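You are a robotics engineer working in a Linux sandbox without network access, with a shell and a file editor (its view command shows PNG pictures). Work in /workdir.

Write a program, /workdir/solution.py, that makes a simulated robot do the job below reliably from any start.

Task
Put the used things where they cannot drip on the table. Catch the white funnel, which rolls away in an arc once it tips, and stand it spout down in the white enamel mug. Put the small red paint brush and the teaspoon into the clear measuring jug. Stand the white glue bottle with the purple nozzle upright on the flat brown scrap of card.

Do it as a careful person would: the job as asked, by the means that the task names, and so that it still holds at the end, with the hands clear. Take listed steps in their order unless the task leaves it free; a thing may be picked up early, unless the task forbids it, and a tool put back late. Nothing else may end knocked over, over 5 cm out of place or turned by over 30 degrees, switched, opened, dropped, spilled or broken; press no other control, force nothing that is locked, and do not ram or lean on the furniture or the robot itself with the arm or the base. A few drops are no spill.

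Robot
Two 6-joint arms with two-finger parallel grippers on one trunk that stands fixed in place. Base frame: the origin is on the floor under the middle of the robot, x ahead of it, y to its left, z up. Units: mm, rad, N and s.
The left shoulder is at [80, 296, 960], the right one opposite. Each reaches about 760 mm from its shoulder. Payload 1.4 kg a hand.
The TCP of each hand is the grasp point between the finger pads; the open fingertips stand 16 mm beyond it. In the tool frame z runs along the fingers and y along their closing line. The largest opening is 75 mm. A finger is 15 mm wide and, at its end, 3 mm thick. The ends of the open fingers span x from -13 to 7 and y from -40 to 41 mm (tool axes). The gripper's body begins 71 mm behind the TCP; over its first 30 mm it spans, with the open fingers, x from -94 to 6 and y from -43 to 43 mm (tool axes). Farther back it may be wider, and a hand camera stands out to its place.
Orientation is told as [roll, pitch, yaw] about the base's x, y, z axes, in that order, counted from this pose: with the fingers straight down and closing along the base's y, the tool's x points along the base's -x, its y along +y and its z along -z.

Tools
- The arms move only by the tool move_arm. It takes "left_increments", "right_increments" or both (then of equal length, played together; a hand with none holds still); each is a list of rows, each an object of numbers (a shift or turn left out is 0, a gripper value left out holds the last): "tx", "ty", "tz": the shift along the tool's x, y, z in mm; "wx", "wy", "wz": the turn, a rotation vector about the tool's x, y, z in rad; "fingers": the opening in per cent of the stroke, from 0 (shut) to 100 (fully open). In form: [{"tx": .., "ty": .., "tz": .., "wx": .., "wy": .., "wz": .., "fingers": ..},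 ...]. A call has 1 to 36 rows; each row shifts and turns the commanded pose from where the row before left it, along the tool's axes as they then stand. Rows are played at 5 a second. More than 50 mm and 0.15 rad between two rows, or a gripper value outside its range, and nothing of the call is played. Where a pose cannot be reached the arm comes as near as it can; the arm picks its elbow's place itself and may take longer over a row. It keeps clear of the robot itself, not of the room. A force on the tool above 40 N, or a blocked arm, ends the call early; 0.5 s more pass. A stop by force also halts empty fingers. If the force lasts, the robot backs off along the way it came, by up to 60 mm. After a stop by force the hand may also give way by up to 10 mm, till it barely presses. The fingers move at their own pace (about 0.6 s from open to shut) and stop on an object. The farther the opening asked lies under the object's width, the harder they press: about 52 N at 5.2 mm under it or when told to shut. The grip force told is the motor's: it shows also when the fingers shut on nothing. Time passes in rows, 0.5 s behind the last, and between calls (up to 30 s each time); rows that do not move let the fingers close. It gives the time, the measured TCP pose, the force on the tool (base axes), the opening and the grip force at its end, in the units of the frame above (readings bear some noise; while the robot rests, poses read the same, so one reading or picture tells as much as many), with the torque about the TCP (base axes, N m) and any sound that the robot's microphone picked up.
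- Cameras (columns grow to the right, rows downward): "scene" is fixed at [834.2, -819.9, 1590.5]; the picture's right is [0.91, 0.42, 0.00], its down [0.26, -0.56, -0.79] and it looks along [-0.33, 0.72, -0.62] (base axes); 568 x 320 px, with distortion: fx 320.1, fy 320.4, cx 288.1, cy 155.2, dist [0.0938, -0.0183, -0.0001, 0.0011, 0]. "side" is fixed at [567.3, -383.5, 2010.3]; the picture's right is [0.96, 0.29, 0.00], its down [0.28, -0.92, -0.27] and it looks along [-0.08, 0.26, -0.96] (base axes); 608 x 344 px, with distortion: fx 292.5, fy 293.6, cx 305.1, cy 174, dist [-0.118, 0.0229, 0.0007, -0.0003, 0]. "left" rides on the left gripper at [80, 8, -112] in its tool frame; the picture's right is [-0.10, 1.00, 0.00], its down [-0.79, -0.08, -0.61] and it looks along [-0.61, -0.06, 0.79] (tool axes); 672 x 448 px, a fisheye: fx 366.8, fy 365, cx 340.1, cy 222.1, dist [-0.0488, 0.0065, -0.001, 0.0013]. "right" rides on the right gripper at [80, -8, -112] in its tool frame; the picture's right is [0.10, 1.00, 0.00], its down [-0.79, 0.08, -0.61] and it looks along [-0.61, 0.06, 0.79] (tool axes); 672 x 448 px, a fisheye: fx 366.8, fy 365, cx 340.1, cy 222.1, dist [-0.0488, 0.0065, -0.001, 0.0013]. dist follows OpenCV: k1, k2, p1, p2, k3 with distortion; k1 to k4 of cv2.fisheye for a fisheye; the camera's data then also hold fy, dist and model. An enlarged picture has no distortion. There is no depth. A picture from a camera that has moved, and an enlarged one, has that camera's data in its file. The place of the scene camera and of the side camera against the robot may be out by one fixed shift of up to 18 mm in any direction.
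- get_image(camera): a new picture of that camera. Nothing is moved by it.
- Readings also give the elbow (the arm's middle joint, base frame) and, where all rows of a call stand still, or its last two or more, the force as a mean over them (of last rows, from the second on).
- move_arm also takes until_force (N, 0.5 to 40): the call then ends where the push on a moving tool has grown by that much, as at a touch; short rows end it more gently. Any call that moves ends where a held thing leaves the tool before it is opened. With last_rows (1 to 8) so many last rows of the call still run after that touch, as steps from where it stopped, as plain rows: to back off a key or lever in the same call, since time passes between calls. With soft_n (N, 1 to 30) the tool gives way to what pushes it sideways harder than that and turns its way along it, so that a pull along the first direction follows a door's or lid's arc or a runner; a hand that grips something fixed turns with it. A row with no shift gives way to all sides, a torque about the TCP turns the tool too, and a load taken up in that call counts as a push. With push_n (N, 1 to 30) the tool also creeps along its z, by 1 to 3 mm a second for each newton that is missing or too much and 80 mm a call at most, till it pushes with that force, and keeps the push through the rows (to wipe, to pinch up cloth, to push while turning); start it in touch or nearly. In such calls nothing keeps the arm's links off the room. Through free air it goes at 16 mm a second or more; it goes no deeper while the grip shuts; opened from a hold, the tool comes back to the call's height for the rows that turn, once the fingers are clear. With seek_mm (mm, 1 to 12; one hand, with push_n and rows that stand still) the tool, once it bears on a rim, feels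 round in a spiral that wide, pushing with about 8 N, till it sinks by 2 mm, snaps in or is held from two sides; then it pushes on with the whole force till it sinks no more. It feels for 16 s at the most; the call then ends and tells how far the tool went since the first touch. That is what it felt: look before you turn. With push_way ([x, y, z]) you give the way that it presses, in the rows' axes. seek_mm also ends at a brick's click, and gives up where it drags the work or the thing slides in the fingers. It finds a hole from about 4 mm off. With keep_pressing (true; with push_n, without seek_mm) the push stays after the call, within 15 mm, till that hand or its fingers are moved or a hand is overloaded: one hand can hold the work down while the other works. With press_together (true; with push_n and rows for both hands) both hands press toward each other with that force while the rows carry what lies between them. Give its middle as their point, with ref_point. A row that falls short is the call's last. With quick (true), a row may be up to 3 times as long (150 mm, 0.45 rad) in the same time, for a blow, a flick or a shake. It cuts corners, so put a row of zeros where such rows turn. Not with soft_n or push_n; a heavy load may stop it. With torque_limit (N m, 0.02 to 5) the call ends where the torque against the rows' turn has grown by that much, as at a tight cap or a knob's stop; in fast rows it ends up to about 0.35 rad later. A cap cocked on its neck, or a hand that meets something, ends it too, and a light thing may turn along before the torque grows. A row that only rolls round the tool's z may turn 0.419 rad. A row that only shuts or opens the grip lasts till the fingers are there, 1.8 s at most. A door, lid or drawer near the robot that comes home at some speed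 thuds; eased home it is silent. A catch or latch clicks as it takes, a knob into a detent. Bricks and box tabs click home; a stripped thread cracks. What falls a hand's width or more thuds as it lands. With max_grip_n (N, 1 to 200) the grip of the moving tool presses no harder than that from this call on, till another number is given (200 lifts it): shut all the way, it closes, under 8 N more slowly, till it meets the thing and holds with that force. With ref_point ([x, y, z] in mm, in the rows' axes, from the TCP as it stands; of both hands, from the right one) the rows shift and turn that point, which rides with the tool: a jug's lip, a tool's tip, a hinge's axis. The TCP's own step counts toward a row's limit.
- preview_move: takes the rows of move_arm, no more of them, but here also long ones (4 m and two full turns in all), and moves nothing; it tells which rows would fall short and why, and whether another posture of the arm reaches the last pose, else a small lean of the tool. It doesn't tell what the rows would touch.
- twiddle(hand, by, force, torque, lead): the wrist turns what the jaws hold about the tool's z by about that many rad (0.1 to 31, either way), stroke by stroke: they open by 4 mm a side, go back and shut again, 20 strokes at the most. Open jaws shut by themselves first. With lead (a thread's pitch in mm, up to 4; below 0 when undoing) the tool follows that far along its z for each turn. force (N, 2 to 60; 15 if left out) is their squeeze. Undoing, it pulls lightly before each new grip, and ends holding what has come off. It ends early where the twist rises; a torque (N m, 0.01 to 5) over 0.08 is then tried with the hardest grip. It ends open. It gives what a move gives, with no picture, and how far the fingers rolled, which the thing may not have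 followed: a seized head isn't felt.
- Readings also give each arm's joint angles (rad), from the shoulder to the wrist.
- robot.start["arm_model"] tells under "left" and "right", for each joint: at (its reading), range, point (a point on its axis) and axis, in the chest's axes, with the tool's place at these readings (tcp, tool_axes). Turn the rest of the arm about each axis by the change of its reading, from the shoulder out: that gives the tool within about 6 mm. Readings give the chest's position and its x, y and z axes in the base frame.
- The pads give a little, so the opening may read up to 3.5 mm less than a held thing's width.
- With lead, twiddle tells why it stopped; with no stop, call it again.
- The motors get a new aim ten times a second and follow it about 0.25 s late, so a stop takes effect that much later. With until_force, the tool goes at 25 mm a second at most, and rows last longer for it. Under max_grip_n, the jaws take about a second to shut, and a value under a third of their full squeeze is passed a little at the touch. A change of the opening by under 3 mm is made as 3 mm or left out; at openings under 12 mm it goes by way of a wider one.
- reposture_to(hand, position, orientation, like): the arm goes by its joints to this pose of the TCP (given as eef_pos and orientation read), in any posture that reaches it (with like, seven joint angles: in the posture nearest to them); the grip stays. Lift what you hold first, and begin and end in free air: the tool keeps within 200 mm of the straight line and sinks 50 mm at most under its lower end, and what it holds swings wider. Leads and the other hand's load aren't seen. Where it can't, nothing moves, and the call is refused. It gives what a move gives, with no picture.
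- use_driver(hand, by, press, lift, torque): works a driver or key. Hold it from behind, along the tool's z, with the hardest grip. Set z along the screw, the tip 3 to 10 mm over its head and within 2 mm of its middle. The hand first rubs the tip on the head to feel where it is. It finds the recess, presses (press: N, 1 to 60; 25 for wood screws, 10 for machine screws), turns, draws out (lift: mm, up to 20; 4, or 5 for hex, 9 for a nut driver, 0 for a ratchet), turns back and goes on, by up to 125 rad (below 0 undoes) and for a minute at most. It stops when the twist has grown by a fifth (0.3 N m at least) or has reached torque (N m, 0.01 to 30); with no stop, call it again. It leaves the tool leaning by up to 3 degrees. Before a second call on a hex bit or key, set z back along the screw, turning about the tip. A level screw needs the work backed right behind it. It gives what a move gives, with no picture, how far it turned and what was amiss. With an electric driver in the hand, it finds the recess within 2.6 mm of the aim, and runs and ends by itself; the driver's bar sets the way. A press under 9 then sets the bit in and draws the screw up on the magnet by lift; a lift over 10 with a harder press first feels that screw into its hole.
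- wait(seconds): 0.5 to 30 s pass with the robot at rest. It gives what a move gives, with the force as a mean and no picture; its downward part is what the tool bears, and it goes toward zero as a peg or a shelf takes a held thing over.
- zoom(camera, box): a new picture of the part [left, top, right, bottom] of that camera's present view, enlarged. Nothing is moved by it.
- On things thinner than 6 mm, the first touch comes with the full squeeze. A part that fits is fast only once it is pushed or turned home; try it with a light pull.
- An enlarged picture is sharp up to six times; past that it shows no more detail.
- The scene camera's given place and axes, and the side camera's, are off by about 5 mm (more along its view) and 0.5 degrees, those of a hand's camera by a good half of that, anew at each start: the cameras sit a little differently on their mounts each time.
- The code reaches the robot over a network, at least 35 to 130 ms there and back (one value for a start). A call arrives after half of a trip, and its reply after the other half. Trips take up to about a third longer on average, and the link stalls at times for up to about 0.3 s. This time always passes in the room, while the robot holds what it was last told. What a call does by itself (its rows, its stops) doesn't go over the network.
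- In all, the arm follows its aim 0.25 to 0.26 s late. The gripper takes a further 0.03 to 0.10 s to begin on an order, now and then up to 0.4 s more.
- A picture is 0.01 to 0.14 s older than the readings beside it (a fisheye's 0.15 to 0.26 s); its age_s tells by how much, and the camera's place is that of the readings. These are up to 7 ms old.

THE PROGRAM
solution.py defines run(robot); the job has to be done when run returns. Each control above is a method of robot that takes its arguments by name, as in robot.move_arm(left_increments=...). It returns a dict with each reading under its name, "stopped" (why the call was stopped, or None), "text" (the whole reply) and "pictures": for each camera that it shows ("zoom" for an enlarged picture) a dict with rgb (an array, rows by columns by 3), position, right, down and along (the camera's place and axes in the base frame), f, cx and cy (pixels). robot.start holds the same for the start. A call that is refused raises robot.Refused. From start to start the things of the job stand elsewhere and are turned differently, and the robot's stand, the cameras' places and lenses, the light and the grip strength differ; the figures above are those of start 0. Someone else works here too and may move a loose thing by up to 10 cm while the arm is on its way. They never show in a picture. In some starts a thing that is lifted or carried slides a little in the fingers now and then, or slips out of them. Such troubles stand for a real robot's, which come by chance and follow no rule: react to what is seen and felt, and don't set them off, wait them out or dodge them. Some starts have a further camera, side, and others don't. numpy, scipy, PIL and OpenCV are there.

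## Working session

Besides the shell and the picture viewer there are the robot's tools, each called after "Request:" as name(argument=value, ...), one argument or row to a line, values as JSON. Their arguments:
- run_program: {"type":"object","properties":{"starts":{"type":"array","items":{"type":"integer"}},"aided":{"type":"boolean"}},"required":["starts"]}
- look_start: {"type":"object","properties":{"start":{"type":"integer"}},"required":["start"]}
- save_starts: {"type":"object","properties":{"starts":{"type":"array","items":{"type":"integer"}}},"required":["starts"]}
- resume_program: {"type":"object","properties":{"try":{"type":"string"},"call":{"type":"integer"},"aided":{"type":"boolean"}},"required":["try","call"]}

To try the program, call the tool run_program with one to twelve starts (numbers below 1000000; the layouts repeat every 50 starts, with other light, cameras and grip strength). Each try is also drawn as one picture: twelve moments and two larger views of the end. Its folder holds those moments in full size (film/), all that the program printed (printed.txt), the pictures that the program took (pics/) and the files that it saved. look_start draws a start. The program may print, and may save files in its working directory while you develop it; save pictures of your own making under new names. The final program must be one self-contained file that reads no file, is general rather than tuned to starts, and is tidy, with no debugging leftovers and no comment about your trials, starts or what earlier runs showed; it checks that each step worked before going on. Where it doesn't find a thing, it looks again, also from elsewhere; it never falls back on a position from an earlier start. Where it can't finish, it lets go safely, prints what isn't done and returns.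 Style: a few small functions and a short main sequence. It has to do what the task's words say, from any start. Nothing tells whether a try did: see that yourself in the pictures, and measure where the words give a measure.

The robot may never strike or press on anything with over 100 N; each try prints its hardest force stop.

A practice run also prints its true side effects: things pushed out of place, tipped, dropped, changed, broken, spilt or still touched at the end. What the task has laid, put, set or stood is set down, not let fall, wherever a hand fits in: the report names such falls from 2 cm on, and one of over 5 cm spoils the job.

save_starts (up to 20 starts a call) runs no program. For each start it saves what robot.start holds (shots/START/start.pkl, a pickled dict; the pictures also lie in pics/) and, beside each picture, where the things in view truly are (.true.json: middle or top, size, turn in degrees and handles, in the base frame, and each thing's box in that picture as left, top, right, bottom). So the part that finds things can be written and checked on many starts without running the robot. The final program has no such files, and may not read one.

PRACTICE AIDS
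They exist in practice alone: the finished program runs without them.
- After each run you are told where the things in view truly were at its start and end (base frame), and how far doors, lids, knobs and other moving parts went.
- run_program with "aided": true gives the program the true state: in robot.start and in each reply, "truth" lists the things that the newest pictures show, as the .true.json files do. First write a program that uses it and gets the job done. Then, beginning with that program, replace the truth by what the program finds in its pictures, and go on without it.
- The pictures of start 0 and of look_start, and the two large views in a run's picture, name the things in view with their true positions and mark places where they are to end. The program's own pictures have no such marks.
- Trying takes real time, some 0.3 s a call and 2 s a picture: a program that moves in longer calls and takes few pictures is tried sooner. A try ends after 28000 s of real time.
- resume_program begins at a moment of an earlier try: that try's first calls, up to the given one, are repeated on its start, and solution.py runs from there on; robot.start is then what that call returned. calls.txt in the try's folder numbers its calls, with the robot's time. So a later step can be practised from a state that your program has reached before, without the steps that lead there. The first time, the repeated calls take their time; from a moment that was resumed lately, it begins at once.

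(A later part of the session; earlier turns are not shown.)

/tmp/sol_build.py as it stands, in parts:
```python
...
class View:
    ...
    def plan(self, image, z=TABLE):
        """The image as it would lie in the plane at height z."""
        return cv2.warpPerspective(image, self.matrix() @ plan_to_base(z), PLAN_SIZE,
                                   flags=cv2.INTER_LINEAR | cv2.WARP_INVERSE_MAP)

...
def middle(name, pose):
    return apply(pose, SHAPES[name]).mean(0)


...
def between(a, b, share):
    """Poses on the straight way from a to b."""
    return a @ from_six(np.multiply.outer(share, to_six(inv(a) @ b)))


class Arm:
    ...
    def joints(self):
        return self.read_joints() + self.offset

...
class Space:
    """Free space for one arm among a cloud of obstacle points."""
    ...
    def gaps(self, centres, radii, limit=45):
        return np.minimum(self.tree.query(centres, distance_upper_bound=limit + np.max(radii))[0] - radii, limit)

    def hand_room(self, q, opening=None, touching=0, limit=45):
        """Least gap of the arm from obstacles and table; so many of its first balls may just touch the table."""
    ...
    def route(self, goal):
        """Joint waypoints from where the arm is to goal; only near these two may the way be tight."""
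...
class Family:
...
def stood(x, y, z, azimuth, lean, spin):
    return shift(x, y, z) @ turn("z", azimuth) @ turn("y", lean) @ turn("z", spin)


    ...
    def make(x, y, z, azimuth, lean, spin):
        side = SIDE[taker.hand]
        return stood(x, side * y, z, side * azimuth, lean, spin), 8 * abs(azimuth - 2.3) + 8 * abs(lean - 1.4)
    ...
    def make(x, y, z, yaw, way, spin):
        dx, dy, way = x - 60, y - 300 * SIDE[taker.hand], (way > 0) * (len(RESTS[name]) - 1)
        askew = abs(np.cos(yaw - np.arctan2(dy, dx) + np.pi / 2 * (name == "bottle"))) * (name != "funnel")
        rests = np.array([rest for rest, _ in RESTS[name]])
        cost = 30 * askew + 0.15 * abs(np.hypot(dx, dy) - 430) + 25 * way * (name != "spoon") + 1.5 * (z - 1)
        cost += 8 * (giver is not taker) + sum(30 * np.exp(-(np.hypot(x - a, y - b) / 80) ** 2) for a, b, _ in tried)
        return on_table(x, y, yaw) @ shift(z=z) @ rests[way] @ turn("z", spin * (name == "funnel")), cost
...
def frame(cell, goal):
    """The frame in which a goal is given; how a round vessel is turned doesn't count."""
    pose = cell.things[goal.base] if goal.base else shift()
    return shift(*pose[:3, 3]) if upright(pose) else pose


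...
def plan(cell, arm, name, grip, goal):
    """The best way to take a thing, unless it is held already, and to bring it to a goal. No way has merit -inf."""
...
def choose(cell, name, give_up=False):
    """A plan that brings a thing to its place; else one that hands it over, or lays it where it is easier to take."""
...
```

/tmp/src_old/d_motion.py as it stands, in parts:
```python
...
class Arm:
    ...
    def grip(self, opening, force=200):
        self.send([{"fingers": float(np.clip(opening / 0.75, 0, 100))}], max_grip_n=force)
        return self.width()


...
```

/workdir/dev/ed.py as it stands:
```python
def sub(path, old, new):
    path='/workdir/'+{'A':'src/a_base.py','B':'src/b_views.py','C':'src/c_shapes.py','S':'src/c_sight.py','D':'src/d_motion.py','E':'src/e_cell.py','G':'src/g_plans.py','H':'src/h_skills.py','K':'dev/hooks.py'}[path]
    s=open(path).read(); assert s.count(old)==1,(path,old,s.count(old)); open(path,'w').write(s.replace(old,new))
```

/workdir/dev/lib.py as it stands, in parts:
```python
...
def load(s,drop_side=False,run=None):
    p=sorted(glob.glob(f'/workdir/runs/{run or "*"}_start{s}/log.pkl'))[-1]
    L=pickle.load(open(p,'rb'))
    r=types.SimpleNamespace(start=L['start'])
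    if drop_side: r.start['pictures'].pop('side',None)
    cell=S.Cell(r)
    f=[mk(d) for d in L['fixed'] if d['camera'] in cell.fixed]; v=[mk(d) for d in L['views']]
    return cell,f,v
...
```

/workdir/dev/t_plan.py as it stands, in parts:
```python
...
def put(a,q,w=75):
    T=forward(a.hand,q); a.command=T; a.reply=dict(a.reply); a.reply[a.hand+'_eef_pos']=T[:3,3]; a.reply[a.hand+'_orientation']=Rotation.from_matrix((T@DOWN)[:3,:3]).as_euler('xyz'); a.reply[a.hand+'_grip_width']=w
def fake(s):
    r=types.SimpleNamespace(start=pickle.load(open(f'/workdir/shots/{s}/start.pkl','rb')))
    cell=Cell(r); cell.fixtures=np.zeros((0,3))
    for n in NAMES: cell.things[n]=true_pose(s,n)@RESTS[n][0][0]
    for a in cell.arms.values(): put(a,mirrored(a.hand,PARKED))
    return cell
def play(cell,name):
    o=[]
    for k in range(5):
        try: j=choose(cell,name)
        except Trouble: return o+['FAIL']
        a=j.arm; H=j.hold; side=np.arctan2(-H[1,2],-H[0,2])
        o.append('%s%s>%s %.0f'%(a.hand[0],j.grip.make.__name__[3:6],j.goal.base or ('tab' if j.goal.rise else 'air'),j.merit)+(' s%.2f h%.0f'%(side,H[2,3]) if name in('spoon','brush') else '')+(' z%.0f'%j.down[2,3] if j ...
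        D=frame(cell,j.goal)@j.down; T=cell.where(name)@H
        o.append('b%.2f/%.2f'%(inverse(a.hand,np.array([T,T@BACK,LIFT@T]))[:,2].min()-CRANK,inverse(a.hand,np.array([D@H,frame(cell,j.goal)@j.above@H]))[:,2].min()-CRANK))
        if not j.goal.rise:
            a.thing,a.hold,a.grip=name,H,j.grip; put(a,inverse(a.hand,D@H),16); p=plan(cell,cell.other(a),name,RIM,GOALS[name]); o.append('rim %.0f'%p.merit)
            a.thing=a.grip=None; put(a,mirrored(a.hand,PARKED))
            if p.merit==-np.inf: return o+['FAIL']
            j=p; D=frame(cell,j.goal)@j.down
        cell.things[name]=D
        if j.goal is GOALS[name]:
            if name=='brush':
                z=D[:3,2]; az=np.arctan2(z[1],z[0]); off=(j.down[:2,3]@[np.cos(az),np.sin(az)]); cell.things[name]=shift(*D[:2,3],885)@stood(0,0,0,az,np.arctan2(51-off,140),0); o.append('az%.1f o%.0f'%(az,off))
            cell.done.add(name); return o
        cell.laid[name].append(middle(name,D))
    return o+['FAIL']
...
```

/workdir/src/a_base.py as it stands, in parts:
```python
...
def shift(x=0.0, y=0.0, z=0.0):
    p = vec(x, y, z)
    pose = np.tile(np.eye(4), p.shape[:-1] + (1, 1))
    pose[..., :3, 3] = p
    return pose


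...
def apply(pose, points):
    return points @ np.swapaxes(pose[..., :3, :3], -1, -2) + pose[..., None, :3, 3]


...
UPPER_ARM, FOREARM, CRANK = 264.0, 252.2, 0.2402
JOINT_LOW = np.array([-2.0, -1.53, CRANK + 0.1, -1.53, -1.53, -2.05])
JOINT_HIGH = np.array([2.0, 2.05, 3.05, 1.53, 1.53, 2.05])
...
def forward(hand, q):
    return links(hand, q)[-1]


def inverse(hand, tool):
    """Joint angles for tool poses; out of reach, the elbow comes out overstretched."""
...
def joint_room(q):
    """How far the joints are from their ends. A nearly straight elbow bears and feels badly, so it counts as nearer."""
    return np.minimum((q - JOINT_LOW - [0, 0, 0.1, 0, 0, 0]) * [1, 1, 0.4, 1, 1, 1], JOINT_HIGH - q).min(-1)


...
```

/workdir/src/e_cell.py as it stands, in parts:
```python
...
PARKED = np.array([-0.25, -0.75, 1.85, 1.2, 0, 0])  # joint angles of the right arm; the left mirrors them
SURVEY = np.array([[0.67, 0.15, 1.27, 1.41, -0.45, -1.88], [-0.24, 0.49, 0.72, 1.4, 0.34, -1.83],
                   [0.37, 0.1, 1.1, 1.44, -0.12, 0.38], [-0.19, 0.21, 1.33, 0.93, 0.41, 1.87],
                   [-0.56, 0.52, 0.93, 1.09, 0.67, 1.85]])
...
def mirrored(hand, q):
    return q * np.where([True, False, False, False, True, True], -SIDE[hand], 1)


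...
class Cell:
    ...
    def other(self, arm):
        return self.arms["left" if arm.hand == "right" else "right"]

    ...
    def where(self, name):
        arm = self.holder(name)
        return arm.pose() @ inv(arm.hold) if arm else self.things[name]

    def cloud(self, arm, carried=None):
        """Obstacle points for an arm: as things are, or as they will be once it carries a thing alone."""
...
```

Request:
resume_program(
  try="025_start134",
  call=375,
)

```text
start 134: the program ran to its end; ended at 461 s after 3 calls; force stops 0; side effects: none; picture: runs/026_start134/film.png
truly, at the start (base frame, mm): funnel middle [591.0, 16.0, 942.0], turned 97.0 degrees; enamel mug middle [593.0, 319.0, 920.0], turned -168.0 degrees; paint brush middle [428.0, -361.0, 887.0], turned -61.0 degrees; measuring jug middle [641.0, -178.0, 952.0], turned -105.0 degrees; teaspoon middle [432.0, -17.0, 887.0], turned 179.0 degrees; glue bottle middle [454.0, 170.0, 967.0], turned -104.0 degrees; scrap card middle [729.0, 140.0, 881.0], turned -90.0 degrees; sanding block middle [480.0, -600.0, 895.0], turned -90.0 degrees
truly, at the end (base frame, mm): funnel middle [598.0, 314.0, 946.0], turned -138.0 degrees; enamel mug middle [593.0, 319.0, 920.0], turned -168.0 degrees; paint brush middle [683.0, -164.0, 971.0], turned -178.0 degrees; measuring jug middle [641.0, -178.0, 952.0], turned -105.0 degrees; teaspoon middle [661.0, -169.0, 950.0], turned -160.0 degrees; glue bottle middle [454.0, 170.0, 967.0], turned -104.0 degrees; scrap card middle [729.0, 140.0, 881.0], turned -90.0 degrees; sanding block middle [480.0, -600.0, 895.0], turned -90.0 degrees
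truly, parts that move: cooler latch turns from 0 (shut) to 90 (open) degrees: -0 at the start, -0 to -0 on the way, -0 at the end; tool case clasp turns from 0 (shut) to 75 (open) degrees: 0 at the start, 0 to 0 on the way, 0 at the end; plain end carrying handle turns from 0 (shut) to 168 (open) degrees: -0 at the start, -0 to -0 on the way, -0 at the end; cooler lid turns from 0 (shut) to 100 (open) degrees: -0 at the start, -0 to -0 on the way, -0 at the end
t: 460.0
left_eef_pos: [111.3, 307.5, 1116.4]
left_orientation: [0.515, -0.889, -0.468]
left_force: [2.2, -2.9, 2.6]
left_ft_torque: [0.0, -0.06, 0.0]
left_grip_width: 69.8
left_grasp_force: 0.1
left_joint angles: [-0.421, -1.216, 0.0, 1.862, 1.522, 1.356, -0.525]
left_elbow: [-148.0, 207.0, 1052.0]
left hand out of reach, approached as far as the arm can: row 10 (row 10: joint 4 at its end (1 is at the shoulder); short by 32.0 mm and 0.105 rad)
right_eef_pos: [242.2, -343.1, 1127.3]
right_orientation: [-0.065, -0.862, -0.126]
right_force: [1.1, 0.7, 1.4]
right_ft_torque: [-0.01, -0.01, -0.01]
right_grip_width: 31.7
right_grasp_force: 0.0
right_joint angles: [-0.229, -0.749, 0.0, 1.855, 1.169, 1.559, -0.066]
right_elbow: [-95.0, -264.2, 1153.0]
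left joints allow a turn about the tool's z of: [0.0, -0.698]
chest position: [-0.1, -0.1, 960.1]
chest axes: [[1.0, 0.0, 0.0], [0.0, 1.0, 0.0], [0.0, 0.0, 1.0]]
['stopped', 'text', 't', 'left_eef_pos', 'left_orientation', 'left_force', 'left_ft_torque', 'left_grip_width', 'left_grasp_force', 'left_joint angles', 'left_elbow', 'left hand out of reach, approached as far as the arm can', 'right_eef_pos', 'right_orientation', 'right_force', 'right_ft_torque', 'right_grip_width', 'right_grasp_force', 'right_joint angles', 'right_elbow', "left joints allow a turn about the tool's z of", 'chest position', 'chest axes', 'pictures', 'arm_model']
.4, 2.4]
right_mean force: [0.75, 0.78, 0.86]
right_ft_torque: [-0.04, -0.06, -0.01]
right_grip_width: 31.7
right_grasp_force: 0.1
right_joint angles: [-0.229, -0.749, 0.0, 1.855, 1.169, 1.559, -0.066]
right_elbow: [-95.0, -264.2, 1153.0]
left joints allow a turn about the tool's z of: [0.0, -0.698]
chest position: [-0.1, -0.1, 960.1]
chest axes: [[1.0, 0.0, 0.0], [0.0, 1.0, 0.0], [0.0, 0.0, 1.0]] [-0.415, -1.216, 0.0, 1.862, 1.522, 1.367, -0.525]
```

View /workdir/dev/my.png

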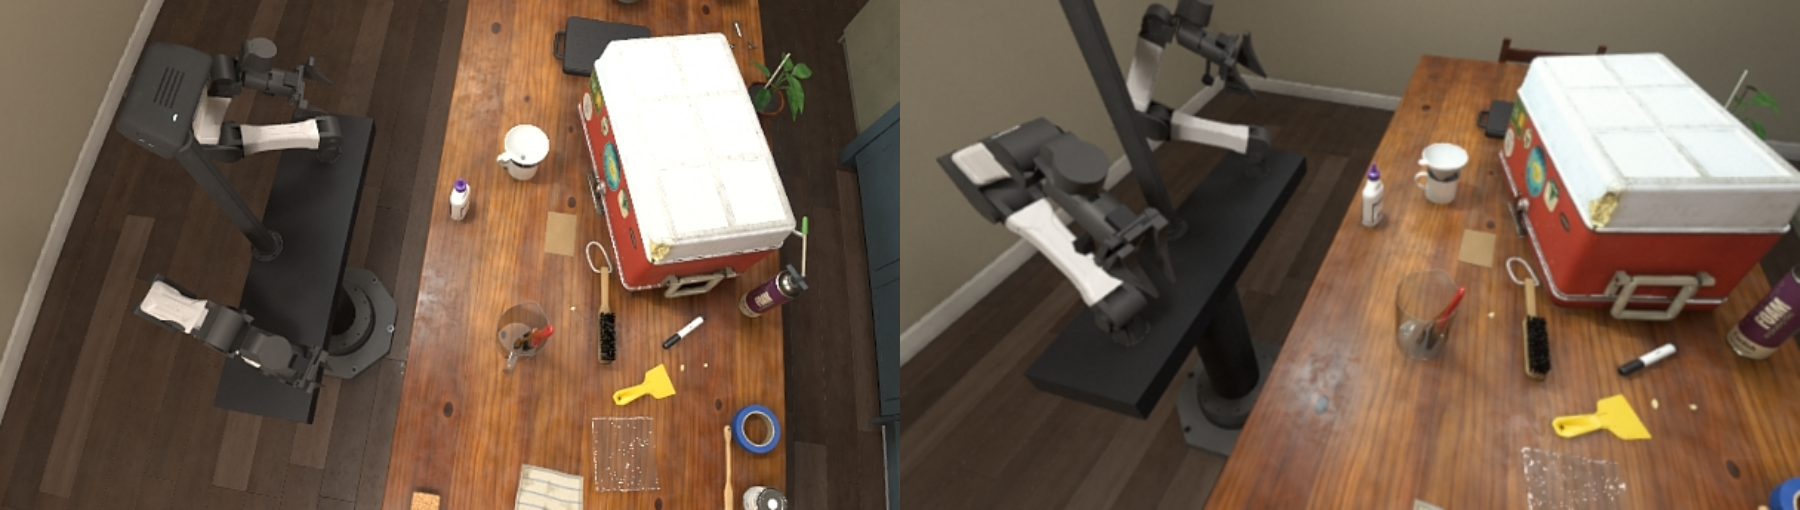

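```bash
cd /workdir; for r in 022_start119 022_start121; do grep -B14 -A3 "out of reach" runs/$r/log.txt | grep -v "plan\|locate\|CHOOSE" | cut -c1-170 | head -34; echo; done
```

```text
 239  405    displ right 0.71 0.00 [0.0 0.3 1.7]
 241  406     reach r [-1.6 -2.3 -2.7] gap 3.9 bias [0.1 0.6 0.5 -0.7 -0.5 -0.4]
 244  409   look 14 take sight 4 l [-2.1 -2.7 1.8] r [1.5 -1.6 -1.1]
 244  409    displ right 0.72 0.00 [0.0 0.6 0.8]
 245  410     reach r [0.2 -0.8 -1.3] gap 1.5 bias [-0.1 0.9 0.0 -0.4 -0.3 0.1]
 247  410     reach r [-0.9 -0.1 -0.4] gap 1.0 bias [-0.1 0.8 0.3 -0.5 -0.2 0.2]
 248  411     fingers r 0 23.70
 251  412 !! TROUBLE in send : the right arm stopped: stopped in row 3 (right hand): the held thing left the tool; the commanded pose is now the measured one
 251  412 DELIVER brush
 252  412     fingers r 0 0.00
 252  412 LET_GO
 253  413     fingers r 50 50.40
 256  414 !! TROUBLE in send : the right arm stopped: right hand out of reach, approached as far as the arm can
 256  414 DELIVER brush
 256  414     route 1
 261  421     route 1
--
 358  478    displ right 0.71 0.00 [0.1 1.4 -0.1]
 359  478     reach r [0.2 -0.7 0.4] gap 0.8 bias [-0.3 0.8 0.3 -0.3 0.1 -0.5]
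 361  478     reach r [-1.0 -0.5 -1.1] gap 1.6 bias [-0.4 0.6 0.9 -0.8 0.1 -0.2]
 362  479     fingers r 0 23.70
 365  481     reach r [-1.0 -0.6 -2.1] gap 2.4 bias [-0.2 -0.8 0.2 -0.1 -0.2 -0.1]
 368  485   look 18 deliver pick_up 4 l [-2.2 -1.9 1.7] r [1.8 -0.1 -0.8]
 368  485 !! TROUBLE in check_hold : the brush is no longer held
 368  485 DELIVER brush
 368  485 !! TROUBLE in send : the right arm stopped: stopped in row 1 (right hand): the held thing left the tool; the commanded pose is now the measured one
 368  485 DELIVER brush
 369  485     fingers r 0 0.00
 369  485 LET_GO
 370  485     fingers r 50 50.40
 374  486 !! TROUBLE in send : the right arm stopped: right hand out of reach, approached as far as the arm can
 374  486 DELIVER brush
 374  486     route 1
 379  494     route 1

 379  521     reach r [-2.3 -0.1 -4.3] gap 4.9 bias [-0.3 1.1 0.9 -0.8 0.1 0.2]
 380  522     fingers r 0 7.80
 383  523     reach r [-0.2 1.7 -1.2] gap 2.0 bias [0.0 -0.4 -0.8 0.4 -0.4 0.3]
 386  527   look 27 deliver pick_up 4 l [-2.7 -2.1 -0.1] r [-1.4 0.7 -1.5]
 386  527    hold spoon w 7.80 m 0.71 0.71 change [2.0 -0.4 0.0] [0.1 0.4 -0.2] err [16.9 -0.8 0.3] true tilt 1 yaw -100.0 low 51 est tilt 90
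 386  527 CARRY spoon
 386  530     route 2
 390  532 !! TROUBLE in send : the right arm stopped: stopped in row 5 (right hand): the held thing left the tool; the commanded pose is now the measured one
 390  532 DELIVER spoon
 391  532     fingers r 0 0.00
 391  532 LET_GO
 392  533     fingers r 32 32.00
 395  534 !! TROUBLE in send : the right arm stopped: right hand out of reach, approached as far as the arm can
 395  534 DELIVER spoon
 395  534     route 1
 399  542     route 1
```

```bash
cd /workdir/dev; python - <<'E'
import pickle
s=pickle.load(open('/workdir/shots/0/start.pkl','rb'))
m=s['arm_model']['left']; print([ (j['range']) for j in (m['joints'] if 'joints' in m else m)])
from ed import sub
sub('A','''def read_pose(''','''def outreach(q):
    """How far the wrist is in front of the shoulder's upright axis; behind it the arm would have to flip."""
    pitches = np.cumsum(q[..., 1:4] + [0, -CRANK, CRANK], -1)
    return 20 + np.sin(pitches) @ [UPPER_ARM, FOREARM, 74]


def read_pose(''')
sub('D','return np.minimum(self.hand_room(q), gaps.min(-1, initial=99))','return np.min([self.hand_room(q), gaps.min(-1, initial=99), outreach(q) - 45], 0)')
sub('D','''            poses = forward(self.hand, way(share ** 2 * (3 - 2 * share)) - self.offset)
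''','''            motors = way(share ** 2 * (3 - 2 * share)) - self.offset
            poses = forward(self.hand, np.clip(motors, JOINT_LOW - 0.02, JOINT_HIGH + 0.02))
''')
sub('D','''        goal = np.clip(goal + (start - self.joints()) * (self.thing == "bottle"), JOINT_LOW, JOINT_HIGH)
''','''        goal = goal + (start - self.joints()) * (self.thing == "bottle")
''')
sub('D','np.clip(inverse(self.hand, between(start, goal, share)), JOINT_LOW, JOINT_HIGH), speed)','inverse(self.hand, between(start, goal, share)), speed)')
sub('D','(joint_room(vias) > 0.05)','(joint_room(vias - self.arm.offset) > 0.05)')
sub('G','100 * joint_room(q).min(0)','100 * joint_room(q - laden.arm.offset).min(0)')
E
python - <<'E'
from lib import *
print(outreach(PARKED),outreach(SURVEY))
E
```

```text
Traceback (most recent call last):
  File "<stdin>", line 3, in <module>
TypeError: string indices must be integers, not 'str'
Traceback (most recent call last):
  File "<stdin>", line 2, in <module>
NameError: name 'outreach' is not defined
```

```bash
cd /workdir/dev; python - <<'E'
import pickle
s=pickle.load(open('/workdir/shots/0/start.pkl','rb'))
m=s['arm_model']['left']; print({k:(v['range'] if isinstance(v,dict) else ([j['range'] for j in v] if isinstance(v,list) and isinstance(v[0],dict) else '')) for k,v in m.items()})
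from ed import sub
sub('A','''def read_pose(''','''def outreach(q):
    """How far the wrist is in front of the shoulder's upright axis; behind it the arm would have to flip."""
    pitches = np.cumsum(q[..., 1:4] + [0, -CRANK, CRANK], -1)
    return 20 + np.sin(pitches) @ [UPPER_ARM, FOREARM, 74]


def read_pose(''')
sub('D','return np.minimum(self.hand_room(q), gaps.min(-1, initial=99))','return np.min([self.hand_room(q), gaps.min(-1, initial=99), outreach(q) - 45], 0)')
sub('D','''            poses = forward(self.hand, way(share ** 2 * (3 - 2 * share)) - self.offset)
''','''            motors = way(share ** 2 * (3 - 2 * share)) - self.offset
            poses = forward(self.hand, np.clip(motors, JOINT_LOW - 0.02, JOINT_HIGH + 0.02))
''')
sub('D','''        goal = np.clip(goal + (start - self.joints()) * (self.thing == "bottle"), JOINT_LOW, JOINT_HIGH)
''','''        goal = goal + (start - self.joints()) * (self.thing == "bottle")
''')
sub('D','np.clip(inverse(self.hand, between(start, goal, share)), JOINT_LOW, JOINT_HIGH), speed)','inverse(self.hand, between(start, goal, share)), speed)')
sub('D','(joint_room(vias) > 0.05)','(joint_room(vias - self.arm.offset) > 0.05)')
sub('G','100 * joint_room(q).min(0)','100 * joint_room(q - laden.arm.offset).min(0)')
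E
python - <<'E'
from lib import *
print(outreach(PARKED),outreach(SURVEY))
E
```

```text
{'at': '', 'range': '', 'point': '', 'axis': '', 'slides': '', 'tcp': '', 'tool_axes': ''}
86.3245346488733 [315.3  389.76 288.51 364.07 429.  ]
```

```bash
cd /workdir/dev; cat > t_route.py <<'E'
from t_plan import *
import collections
def go(cell,a,q,o,tag,w):
    t=time.time()
    try: r=Space(a,cell.cloud(a)).route(q); n=len(r)
    except Trouble: n='X'; r=[q]
    Q=np.vstack([np.linspace(x,y,20) for x,y in zip([a.joints()]+r[:-1],r)]); s=str(n)
    if a.thing:
        m=apply(forward(a.hand,Q)@inv(a.hold),SHAPES[a.thing].mean(0)[None])[:,0]
        if m[:,0].min()<370 or m[:,2].max()>1260: s+='(x%.0f z%.0f)'%(m[:,0].min(),m[:,2].max())
    if outreach(Q).min()<70: s+='(r%.0f)'%outreach(Q).min()
    o.append(s); put(a,q,w)
def play(cell,name):
    o=[]
    for k in range(5):
        try: j=choose(cell,name)
        except Trouble: return o+['FAIL']
        a=j.arm; H=j.hold; D=frame(cell,j.goal)@j.down; T=cell.where(name)@H; w=np.mean(j.grip.width)
        o.append('%s%s>%s %.0f'%(a.hand[0],j.grip.make.__name__[3:6],j.goal.base or ('tab' if j.goal.rise else 'air'),j.merit))
        put(a,a.joints(),j.grip.opening); go(cell,a,inverse(a.hand,T@BACK),o,'',w); a.thing,a.hold,a.grip=name,H,j.grip; put(a,inverse(a.hand,LIFT@T),w)
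        go(cell,a,inverse(a.hand,frame(cell,j.goal)@j.above@H),o,'',w)
        if not j.goal.rise:
            b=cell.other(a); j=plan(cell,b,name,RIM,GOALS[name]); o.append('rim %.0f'%j.merit)
            if j.merit==-np.inf: return o+['FAIL']
            put(b,b.joints(),42); go(cell,b,inverse(b.hand,D@j.hold@BACK),o,'',7); put(b,inverse(b.hand,D@j.hold),7); b.thing,b.hold,b.grip=name,j.hold,RIM
            a.thing=a.grip=None; put(a,inverse(a.hand,shift(z=8)@D@H@BACK),60); go(cell,a,mirrored(a.hand,PARKED),o,'',60)
            a=b; H=j.hold; D=frame(cell,j.goal)@j.down; go(cell,a,inverse(a.hand,frame(cell,j.goal)@j.above@H),o,'',7)
        cell.things[name]=D; a.thing=a.grip=None; put(a,inverse(a.hand,shift(z=8)@D@H@BACK),j.grip.opening); go(cell,a,mirrored(a.hand,PARKED),o,'',60)
        if j.goal is GOALS[name]:
            if name=='brush':
                z=D[:3,2]; az=np.arctan2(z[1],z[0]); off=(j.down[:2,3]@[np.cos(az),np.sin(az)]); cell.things[name]=shift(*D[:2,3],885)@stood(0,0,0,az,np.arctan2(51-off,140),0)
            cell.done.add(name); return o
        cell.laid[name].append(middle(name,D))
    return o+['FAIL']
for s in range(int(sys.argv[1]),int(sys.argv[2]),2):
    cell=fake(s); print(s,' | '.join(n[:2]+': '+' '.join(play(cell,n)) for n in HOME),flush=True)
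E
python -c "
import pickle;print(pickle.load(open('/workdir/shots/0/start.pkl','rb'))['arm_model']['left']['range'])"
export OMP_NUM_THREADS=1; (timeout 570 python t_route.py 0 50 > /tmp/p0.txt &  timeout 570 python t_route.py 1 50 > /tmp/p1.txt; wait); cat /tmp/p0.txt /tmp/p1.txt | sed 's/rspo>air/air/; s/rhan>//g' | cut -c1-200
```

```text
[[-2.58309, 3.01942], [-1.53589, 2.05949], [0.0, 0.0], [0.03491, 3.05433], [-1.53589, 1.53589], [0.03491, 3.10669], [-2.05949, 2.05949]]
0 fu: air 32 1 1 rim 30 1 1 1 1 | br: jug 18 1 2 1 | sp: jug 18 1 2 1 | bo: lbod>card 31 1 2 2
2 fu: air 32 1 1 rim 30 1 1 1 1 | br: jug 27 1 2 1 | sp: tab 22 1 1 1 jug 17 1 2 1 | bo: lbod>card 31 1 2 1
4 fu: air 32 1 1 rim 30 1 1 1 2 | br: jug 27 1 2 1 | sp: tab 27 1 1 1 jug 20 1 2 1 | bo: lbod>card 30 1 2 1
6 fu: air 32 1 1 rim 30 1 1 1 1 | br: jug 28 1 2 1 | sp: lhan>tab 20 1 1 1 jug 16 1 2 1 | bo: lbod>card 32 1 2(x419 z1297) 1
8 fu: air 32 1 1 rim 30 1 1 1 2 | br: jug 20 1 2 1 | sp: tab 26 1 1 1 jug 20 1 2 1 | bo: lbod>card 18 1 2(x305 z1186) 2
10 fu: air 32 1 1 rim 30 1 1 1 1 | br: jug 23 1 2(x440 z1298) 1 | sp: tab 27 1 1 1 jug 15 1 2 1 | bo: lbod>card 30 1 2(x430 z1304) 1
12 fu: air 32 1 1 rim 30 1 1 1 1 | br: tab 26 1 1 1 jug 24 1 2 1 | sp: tab 27 1 1(x348 z946) 1 jug 19 1 2 1 | bo: lbod>card 32 1 2(x352 z1018) 2
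14 fu: air 32 1 1 rim 30 1 1 1 1 | br: jug 27 1 2 1 | sp: tab 26 1 1 1 jug 20 1 2 1 | bo: lbod>card 31 1 1 1
16 fu: air 31 1 1 rim 30 1 1 1 1 | br: jug 22 1 2 1 | sp: jug 21 1 2 1 | bo: lbod>card 32 1 2(x485 z1410) 1
18 fu: air 32 1 1 rim 30 1 1 1 1 | br: jug 27 1 2(x441 z1346) 1 | sp: jug 19 1 2 1 | bo: lcap>card 17 1 1 1
20 fu: air 32 1 1 rim 30 2 1 1 1 | br: jug 26 1 2 1 | sp: tab 25 1 1 1 jug 17 1 2 1 | bo: lbod>card 32 1 2 1
22 fu: air 32 1 1 rim 30 1 1 1 1 | br: jug 24 1 2 1 | sp: tab 28 1 1 1 jug 16 1 2 1 | bo: lbod>card 31 1 1 1
24 fu: air 32 1 1 rim 30 1 1 1 1 | br: tab 28 1 1 1 jug 23 1 2 1 | sp: jug 26 1 2 1 | bo: rbod>card 28 1 1(x340 z1018) 1
26 fu: air 32 1 1 rim 30 1 1 1 1 | br: jug 28 1 2 1 | sp: lhan>tab 19 1 1 1 tab 17 1 2 1 jug 22 1 2 1 | bo: lcap>card 17 1 2 1
28 fu: air 32 1 1 rim 30 1 1 1 1 | br: jug 26 1 2 1 | sp: tab 26 1 1 1 jug 18 1 2 1 | bo: lcap>card 17 1 2(x418 z1324) 2
30 fu: air 32 1 1 rim 30 1 1 1 1 | br: tab 29 1 1 1 jug 25 1 2(x473 z1411) 1 | sp: tab 27 1 1 1 jug 21 1 2 1 | bo: lbod>card 31 2 2(x389 z1325) 1
32 fu: air 32 1 1 rim 30 1 1 1 1 | br: jug 28 1 2(x367 z1263) 1 | sp: tab 27 1 1 1 jug 22 1 2 1 | bo: lcap>card 17 1 2(x492 z1389) 2
34 fu: air 32 1 1 rim 30 1 1 2(x455 z1267) 1 | br: jug 27 1 2 1 | sp: tab 27 1 1 1 jug 18 1 2 1 | bo: lcap>card 17 2 1 2
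36 fu: air 32 1 1 rim 30 1 1 1 1 | br: jug 27 1 2(x459 z1391) 1 | sp: tab 25 1 1 1 jug 21 1 2(x477 z1318) 1 | bo: lbod>card 32 1 1 1
1 fu: air 32 1 1 rim 30 1 1 1 1 | br: jug 27 1 2 1 | sp: tab 23 1 1 1 jug 18 1 2 1 | bo: lcap>card 17 1 2 2
3 fu: air 32 1 1 rim 30 1 1 1 1 | br: jug 27 1 2(x385 z1319) 1 | sp: tab 26 1 1 1 jug 21 1 2 1 | bo: lbod>card 32 1 1 1
5 fu: air 32 1 1 rim 30 2 1 1 1 | br: jug 28 1 2(x344 z1162) 1 | sp: jug 25 1 2 1 | bo: lcap>card 17 1 1 2
7 fu: air 32 1 1 rim 30 1 1 1 1 | br: tab 29 1 1 1 jug 27 1 2(x475 z1301) 1 | sp: tab 26 1 2(x322 z954) 1 jug -1 1 2(x344 z1117) 1 | bo: lbod>card 31 1 2 1
9 fu: air 32 1 1 rim 30 1 1 2(x383 z1355) 1 | br: jug 25 1 2(x435 z1389) 1 | sp: tab 24 2 1 2 jug 21 1 2 1 | bo: lbod>card 28 1 2 2
11 fu: air 32 1 1 rim 30 1 1 1 2 | br: jug 27 1 2 1 | sp: tab 24 1 1 1 jug 22 1 2 1 | bo: lbod>card 29 1 2(x355 z1272) 2
13 fu: air 32 1 1 rim 30 1 1 1 1 | br: jug 10 1 2 1 | sp: lhan>tab 20 2 1 2 jug 12 1 2 1 | bo: lbod>card 31 1 2(x402 z1312) 2
15 fu: air 32 1 1 rim 30 2 1 1 1 | br: jug 27 1 2 1 | sp: jug 25 1 2 1 | bo: rbod>card 28 1 1(x357 z1018) 1
17 fu: air 32 1 1 rim 30 1 1 1 1 | br: jug 22 1 2 1 | sp: tab 27 1 1 1 jug 13 1 2 1 | bo: lcap>card 16 1 2 2
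19 fu: air 32 1 1 rim 30 1 1 1 1 | br: jug 27 1 2 1 | sp: jug 13 1 2 1 | bo: lcap>card 17 1 2(x373 z1562) 2
21 fu: air 32 1 2 rim 30 1 1 1 1 | br: jug 28 1 2 1 | sp: tab 23 1 1 1 jug 12 1 2 1 | bo: lbod>card 31 1 1 1
23 fu: air 32 1 1 rim 30 1 1 1 1 | br: jug 24 1 2(x432 z1264) 1 | sp: tab 26 1 1 1 jug 20 1 2 1 | bo: lcap>card 17 1 1 1
25 fu: air 32 1 1 rim 30 1 1 1 1 | br: jug 27 1 2(x370 z1186) 1 | sp: jug 20 2 2(x321 z1108) 1 | bo: lbod>card 32 2 2(x380 z1414) 1
27 fu: air 32 1 2(x383 z1314) rim 30 1 1 2 1 | br: jug 28 1 2 1 | sp: tab 27 1 1 1 tab 28 1 1 1 jug 20 1 2 1 | bo: rbod>card 31 2 1 1
29 fu: air 32 1 1 rim 30 1 1 2 1 | br: jug 26 1 2 1 | sp: tab 26 1 1 1 jug -0 1 2 1 | bo: lbod>card 32 2 1 1
31 fu: air 32 1 1 rim 30 1 1 1 1 | br: jug 27 1 2(x442 z1268) 1 | sp: jug 22 1 2 1 | bo: lcap>card 17 2 2 1
33 fu: air 32 1 1 rim 30 1 1 1 1 | br: jug 27 1 2(x360 z1144) 1 | sp: jug 21 1 2(x350 z1248) 1 | bo: lbod>card 32 1 2 1
35 fu: air 32 1 1 rim 30 1 1 1 2 | br: jug 27 1 2(x446 z1338) 1 | sp: jug 21 1 2 1 | bo: lbod>card 28 2 2 1
37 fu: air 32 1 1 rim 30 1 1 1 1 | br: tab 29 1 1 1 jug 25 1 2 1 | sp: tab 23 1 1 1 jug 6 1 2 1 | bo: lbod>card 24 2 2 1
39 fu: air 32 1 1 rim 30 1 1 1 1 | br: tab 28 1 1 1 jug 25 1 2(x475 z1265) 1 | sp: jug 17 1 2 1 | bo: lcap>card 13 1 2 2
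```

```bash
cd /workdir; cat build.sh; wc -l src/*.py; cat src/a_base.py src/d_motion.py
```

```text
#!/bin/sh
cd /workdir; if [ "$1" = final ]; then cat src/*.py > solution.py; else cat src/*.py dev/hooks.py > solution.py; fi; python -m py_compile solution.py && rm -rf __pycache__
  169 src/a_base.py
  209 src/b_views.py
   97 src/c_shapes.py
  183 src/c_sight.py
  150 src/d_motion.py
  200 src/e_cell.py
  195 src/g_plans.py
  247 src/h_skills.py
 1450 total
"""Funnel into the mug, brush and teaspoon into the jug, glue bottle onto the card.

The wood grain of the table serves as a map on which the cameras and the arms'
joint offsets are calibrated. Things are found by matching their shapes in all
views, and every grip, path and release is planned clear of what was seen.
Poses are 4 x 4 matrices in the base frame; lengths are mm, angles rad.
"""
from collections import namedtuple
from itertools import product

import cv2
import numpy as np
from scipy.ndimage import gaussian_filter1d, minimum_filter1d
from scipy.optimize import least_squares
from scipy.spatial import cKDTree
from scipy.spatial.transform import Rotation

TABLE = 880.0
AREA = (280, 900, -720, 640)  # x and y limits of the part of the table that is mapped
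SIDE = {"left": 1, "right": -1}
RNG = np.random.default_rng(0)


class Trouble(Exception):
    """A step did not go as planned."""


# ---------------------------------------------------------------- poses

def vec(*parts):
    return np.stack(np.broadcast_arrays(*parts), -1).astype(float)


def norm(v):
    return np.linalg.norm(v, axis=-1)


def shift(x=0.0, y=0.0, z=0.0):
    p = vec(x, y, z)
    pose = np.tile(np.eye(4), p.shape[:-1] + (1, 1))
    pose[..., :3, 3] = p
    return pose


def turn(axis, angle):
    i, j = {"x": (1, 2), "y": (2, 0), "z": (0, 1)}[axis]
    pose = shift(np.zeros(np.shape(angle)))
    pose[..., i, i] = pose[..., j, j] = np.cos(angle)
    pose[..., j, i], pose[..., i, j] = np.sin(angle), -np.sin(angle)
    return pose


def inv(pose):
    return np.linalg.inv(pose)


def apply(pose, points):
    return points @ np.swapaxes(pose[..., :3, :3], -1, -2) + pose[..., None, :3, 3]


def from_six(six):
    """Pose from a shift and a rotation vector."""
    six = np.asarray(six, float)
    pose = shift(six[..., 0], six[..., 1], six[..., 2])
    pose[..., :3, :3] = Rotation.from_rotvec(six[..., 3:].reshape(-1, 3)).as_matrix().reshape(six.shape[:-1] + (3, 3))
    return pose


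def to_six(pose):
    return np.concatenate([pose[..., :3, 3], Rotation.from_matrix(pose[..., :3, :3]).as_rotvec()], -1)


def gap(a, b):
    """How far apart two poses are: mm, with a turn counted at 100 mm from the axis."""
    six = to_six(inv(a) @ b)
    return max(norm(six[:3]), 100 * norm(six[3:]))


def on_table(x, y, yaw=0.0):
    return shift(x, y, TABLE) @ turn("z", yaw)


def lattice(xs, ys, zs, pitch):
    axes = [np.linspace(lo, hi, int((hi - lo) / pitch) + 1) for lo, hi in (xs, ys, zs)]
    return vec(*np.meshgrid(*axes)).reshape(-1, 3)


def evolve(merit, x, sigma, rounds, brood, keep, shrink):
    """The row of greatest merit, and that merit, found by mutating the best rows of x."""
    score = merit(x)
    for _ in range(rounds):
        best = np.argsort(-score)[:keep]
        young = x[RNG.choice(best, brood)] + RNG.normal(size=(brood, x.shape[1])) * sigma
        x, score, sigma = np.vstack([x[best], young]), np.r_[score[best], merit(young)], sigma * shrink
    return x[score.argmax()], score.max()


# ---------------------------------------------------------------- kinematics

DOWN = turn("y", np.pi)
UPPER_ARM, FOREARM, CRANK = 264.0, 252.2, 0.2402
JOINT_LOW = np.array([-2.0, -1.53, CRANK + 0.1, -1.53, -1.53, -2.05])
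JOINT_HIGH = np.array([2.0, 2.05, 3.05, 1.53, 1.53, 2.05])


def links(hand, q):
    """Frames of shoulder, elbow, forearm end, wrist and tool."""
    q = np.moveaxis(q, -1, 0)
    shoulder = shift(60, 300 * SIDE[hand], 960) @ turn("z", q[0]) @ shift(20) @ turn("y", q[1])
    elbow = shoulder @ shift(z=UPPER_ARM) @ turn("y", q[2] - CRANK)
    forearm = elbow @ shift(z=FOREARM) @ turn("y", q[3] + CRANK)
    wrist = forearm @ shift(z=74) @ turn("x", -q[4])
    return shoulder, elbow, forearm, wrist, wrist @ turn("z", q[5]) @ shift(44, 0, 166.5)


def forward(hand, q):
    return links(hand, q)[-1]


def inverse(hand, tool):
    """Joint angles for tool poses; out of reach, the elbow comes out overstretched."""
    x, y, z = np.moveaxis((tool @ shift(-44, 0, -166.5))[..., :3, 3] - [60, 300 * SIDE[hand], 960], -1, 0)
    yaw = np.arctan2(y, x)
    local = turn("z", -yaw) @ tool
    pitch = (np.arctan2(local[..., 0, 2], local[..., 2, 2]) + 1.2) % (2 * np.pi) - 1.2
    r, z = np.hypot(x, y) - 20 - 74 * np.sin(pitch), z - 74 * np.cos(pitch)
    stretch = (r * r + z * z - UPPER_ARM ** 2 - FOREARM ** 2) / (2 * UPPER_ARM * FOREARM)
    bend = np.arccos(np.clip(stretch, -1, 1)) - np.maximum(stretch - 1, 0)
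    lean = np.arctan2(r, z) - np.arctan2(FOREARM * np.sin(bend), UPPER_ARM + FOREARM * np.cos(bend))
    return vec(yaw, lean, bend + CRANK, pitch - lean - bend - CRANK,
               np.arcsin(np.clip(local[..., 1, 2], -1, 1)), np.arctan2(local[..., 1, 0], local[..., 1, 1]))


def joint_room(q):
    """How far the joints are from their ends. A nearly straight elbow bears and feels badly, so it counts as nearer."""
    return np.minimum((q - JOINT_LOW - [0, 0, 0.1, 0, 0, 0]) * [1, 1, 0.4, 1, 1, 1], JOINT_HIGH - q).min(-1)


def outreach(q):
    """How far the wrist is in front of the shoulder's upright axis; behind it the arm would have to flip."""
    pitches = np.cumsum(q[..., 1:4] + [0, -CRANK, CRANK], -1)
    return 20 + np.sin(pitches) @ [UPPER_ARM, FOREARM, 74]


def read_pose(reply, hand):
    pose = shift(*reply[hand + "_eef_pos"])
    pose[:3, :3] = Rotation.from_euler("xyz", reply[hand + "_orientation"]).as_matrix()
    return pose @ DOWN


def hand_balls(opening):
    """The gripper and its camera as balls (x, y, z, radius) in the tool frame."""
    rows = [(12, 4, (3, -5)), (1, 5, (2, -8, -18)), (-13, 7, (1, -16, -32)), (-28, 9, (0, -20, -38, -55)),
            (-44, 11, (-2, -24, -44, -64, -84)), (-60, 14, (-3, -30, -57, -84))]
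    fingers = [(x, side * (opening / 2 + r - 1.5), z, r) for z, r, xs in rows for x in xs for side in (-1, 1)]
    body = [(x, y, z, 19) for x in (-12, -44, -76) for y in (-26, 0, 26) for z in (-72, -90)]
    camera = [(x, 0, -120, 9) for x in (5, 20, 35, 50, 65)] + [(86, 0, -120, 23)]
    return np.array(fingers + body + camera + [(-44, 0, -115, 35)], float)


def arm_balls(hand, q, opening):
    """Centres and radii of balls that cover an arm, the hand's first."""
    parts = [[(0, 0, z, 50) for z in (0, 90, 180)],
             [(0, 0, 0, 55)] + [(x, 0, z, 44) for x, z in ((-45, 60), (-32, 125), (-16, 190))],
             [(0, 0, 0, 48), (-15, 0, 40, 42)], [(0, 0, 5, 40), (-62, 0, 0, 40)], hand_balls(opening)]
    parts, frames = [np.array(p, float) for p in parts[::-1]], links(hand, q)[::-1]
    return (np.concatenate([apply(f, p[:, :3]) for f, p in zip(frames, parts)], -2),
            np.concatenate([p[:, 3] for p in parts]))



# ---------------------------------------------------------------- moving

ROBOT_BODY = np.vstack([lattice((0, 150), (-220, 220), (900, 900), 20), lattice((-30, 50), (-40, 40), (900, 1700), 25)])


def between(a, b, share):
    """Poses on the straight way from a to b."""
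    return a @ from_six(np.multiply.outer(share, to_six(inv(a) @ b)))


class Arm:
    """One arm with its calibration, its commanded pose and what it holds."""

    def __init__(self, robot, hand):
        self.robot, self.hand, self.reply = robot, hand, robot.start
        self.command = read_pose(robot.start, hand)
        self.offset, self.trim = np.zeros(6), shift()
        self.mount = self.given_mount = inv(self.command) @ picture_pose(robot.start["pictures"][hand])
        self.thing = self.hold = self.grip = None  # the held thing, the tool's pose in its frame, the kind of grip

    def read_joints(self):
        return inverse(self.hand, read_pose(self.reply, self.hand))

    def joints(self):
        return self.read_joints() + self.offset

    def aimed_joints(self):
        return inverse(self.hand, self.command) + self.offset

    def pose(self):
        return self.trim @ forward(self.hand, self.joints())

    def width(self):
        return self.reply[self.hand + "_grip_width"]

    def balls(self, q=None, opening=None):
        return arm_balls(self.hand, self.joints() if q is None else q, self.width() if opening is None else opening)

    def send(self, rows):
        self.reply = self.robot.move_arm(**{self.hand + "_increments": rows})
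        stopped = self.reply["stopped"] or next((key for key in self.reply if "out of reach" in key), None)
        if stopped:
            self.command = read_pose(self.reply, self.hand)
            raise Trouble(f"the {self.hand} arm stopped: {stopped}")

    def play(self, way, speed):
        """Follow way(share), which gives joint angles, with a soft start and end."""
        for count in range(3, 400):
            share = np.linspace(0, 1, count + 1)
            motors = way(share ** 2 * (3 - 2 * share)) - self.offset
            poses = forward(self.hand, np.clip(motors, JOINT_LOW - 0.02, JOINT_HIGH + 0.02))
            poses[0] = self.command
            steps = to_six(inv(poses[:-1]) @ poses[1:])
            if norm(steps[1:, :3]).max() < speed / 5 and norm(steps[1:, 3:]).max() < min(0.13, speed / 1400):
                break
        rows = [dict(zip(("tx", "ty", "tz", "wx", "wy", "wz"), step.tolist())) for step in steps]
        for first in range(0, count, 36):
            self.command = poses[min(first + 36, count)]
            self.send(rows[first:first + 36])

    def swing(self, goal, speed=200):
        """Move by the joints, keeping up what the command leads by to bear a load."""
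        start, self.trim = self.aimed_joints(), shift()
        goal = goal + (start - self.joints()) * (self.thing == "bottle")
        self.play(lambda share: start + np.outer(share, goal - start), speed)

    def slide(self, aim, speed=60):
        """Move the commanded pose on a straight line, to that of these joint angles."""
        start, goal = forward(self.hand, np.array([self.aimed_joints(), aim]))
        self.play(lambda share: inverse(self.hand, between(start, goal, share)), speed)

    def solve(self, pose):
        return inverse(self.hand, inv(self.trim) @ pose)

    def nudge(self, goal, speed):
        """Slide by what is missing to a pose, so that the command keeps its lead against friction and load."""
        self.slide(self.aimed_joints() + self.solve(goal) - self.joints(), speed)

    def reach(self, goal, speed=60, within=6, nudges=1):
        """Go to a pose in short stages and take out the error that is left. If something blocks the way, go back."""
        start, stages = self.aimed_joints(), int(gap(self.pose(), goal) / 55) + 1
        for pose in between(self.pose(), goal, np.minimum(np.arange(1, stages + nudges + 1) / stages, 1)):
            self.nudge(pose, speed)
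            if gap(self.pose(), goal) < within:
                return
            if norm((self.command - read_pose(self.reply, self.hand))[:3, 3]) > 32 + 45 * (self.thing == "bottle"):
                self.slide(start)
                raise Trouble(f"something is in the way of the {self.hand} arm")

    def fingers(self, opening):
        self.send([{"fingers": float(np.clip(opening / 0.75, 0, 100))}])

    def holding(self):
        """Whether the fingers still have their thing; the bottle's nozzle alone gives no hold."""
        return self.thing is not None and self.width() > (20 if self.thing == "bottle" else 0.7)


class Space:
    """Free space for one arm among a cloud of obstacle points."""

    def __init__(self, arm, cloud):
        self.arm, self.tree = arm, cKDTree(np.vstack([cloud, ROBOT_BODY]), 32)
        self.load = apply(inv(arm.hold), SPARSE[arm.thing]) if arm.thing else np.zeros((0, 3))

    def gaps(self, centres, radii, limit=45):
        return np.minimum(self.tree.query(centres, distance_upper_bound=limit + np.max(radii))[0] - radii, limit)

    def hand_room(self, q, opening=None, touching=0, limit=45):
        """Least gap of the arm from obstacles and table; so many of its first balls may just touch the table."""
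        centres, radii = self.arm.balls(q, opening)
        centres, radii = centres[..., :-2, :], radii[:-2]
        gaps = [self.gaps(centres[..., part, :], radii[part], limit).min(-1) for part in (radii < 12, radii >= 12)]
        heights = centres[..., 2] - TABLE - radii
        heights[..., :touching] = 4 * (heights[..., :touching] + 6)
        return np.min(gaps + [heights.min(-1)], 0)

    def room(self, q):
        """Least gap of the arm and of what it holds. A load that is high up or beyond the table's edge counts as tight."""
        x, _, z = np.moveaxis(load := apply(forward(self.arm.hand, q), self.load), -1, 0)
        gaps = np.min([self.gaps(load, 2), z - TABLE, np.maximum(np.minimum(x - 330, 1290 - z), 18)], 0)
        return np.min([self.hand_room(q), gaps.min(-1, initial=99), outreach(q) - 45], 0)

    def route(self, goal):
        """Joint waypoints from where the arm is to goal; only near these two may the way be tight."""
        start = self.arm.joints()
        ends = np.array([start, goal])
        tight = self.room(ends) - 4

        def clear(a, b):
            q = np.linspace(a, b, int(abs(b - a).max() / 0.035) + 3)
            least = np.minimum(need, (tight + need * norm(q[:, None] - ends)).min(1))
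            return (self.room(q[2::4]) >= least[2::4]).all() and (self.room(q) >= least).all()

        for need, spread in ((35, 0.25), (25, 0.45), (12, 0.6)):
            if clear(start, goal):
                return [goal]
            vias = start + RNG.uniform(-0.1, 1.1, (300, 1)) * (goal - start) + RNG.normal(size=(300, 6)) * spread
            vias = vias[(joint_room(vias - self.arm.offset) > 0.05) & (self.room(vias) > need + 5)]
            firsts, lasts = [], []
            for via in vias[np.argsort(norm(vias - start) + norm(vias - goal))[:60]]:
                out, home = clear(start, via), clear(goal, via)
                if out and home:
                    return [via, goal]
                firsts, lasts = firsts + [via] * int(out), lasts + [via] * int(home)
            for a, b in product(firsts[:8], lasts[:8]):
                if clear(a, b):
                    return [a, b, goal]
        raise Trouble(f"no clear way for the {self.arm.hand} arm")
```

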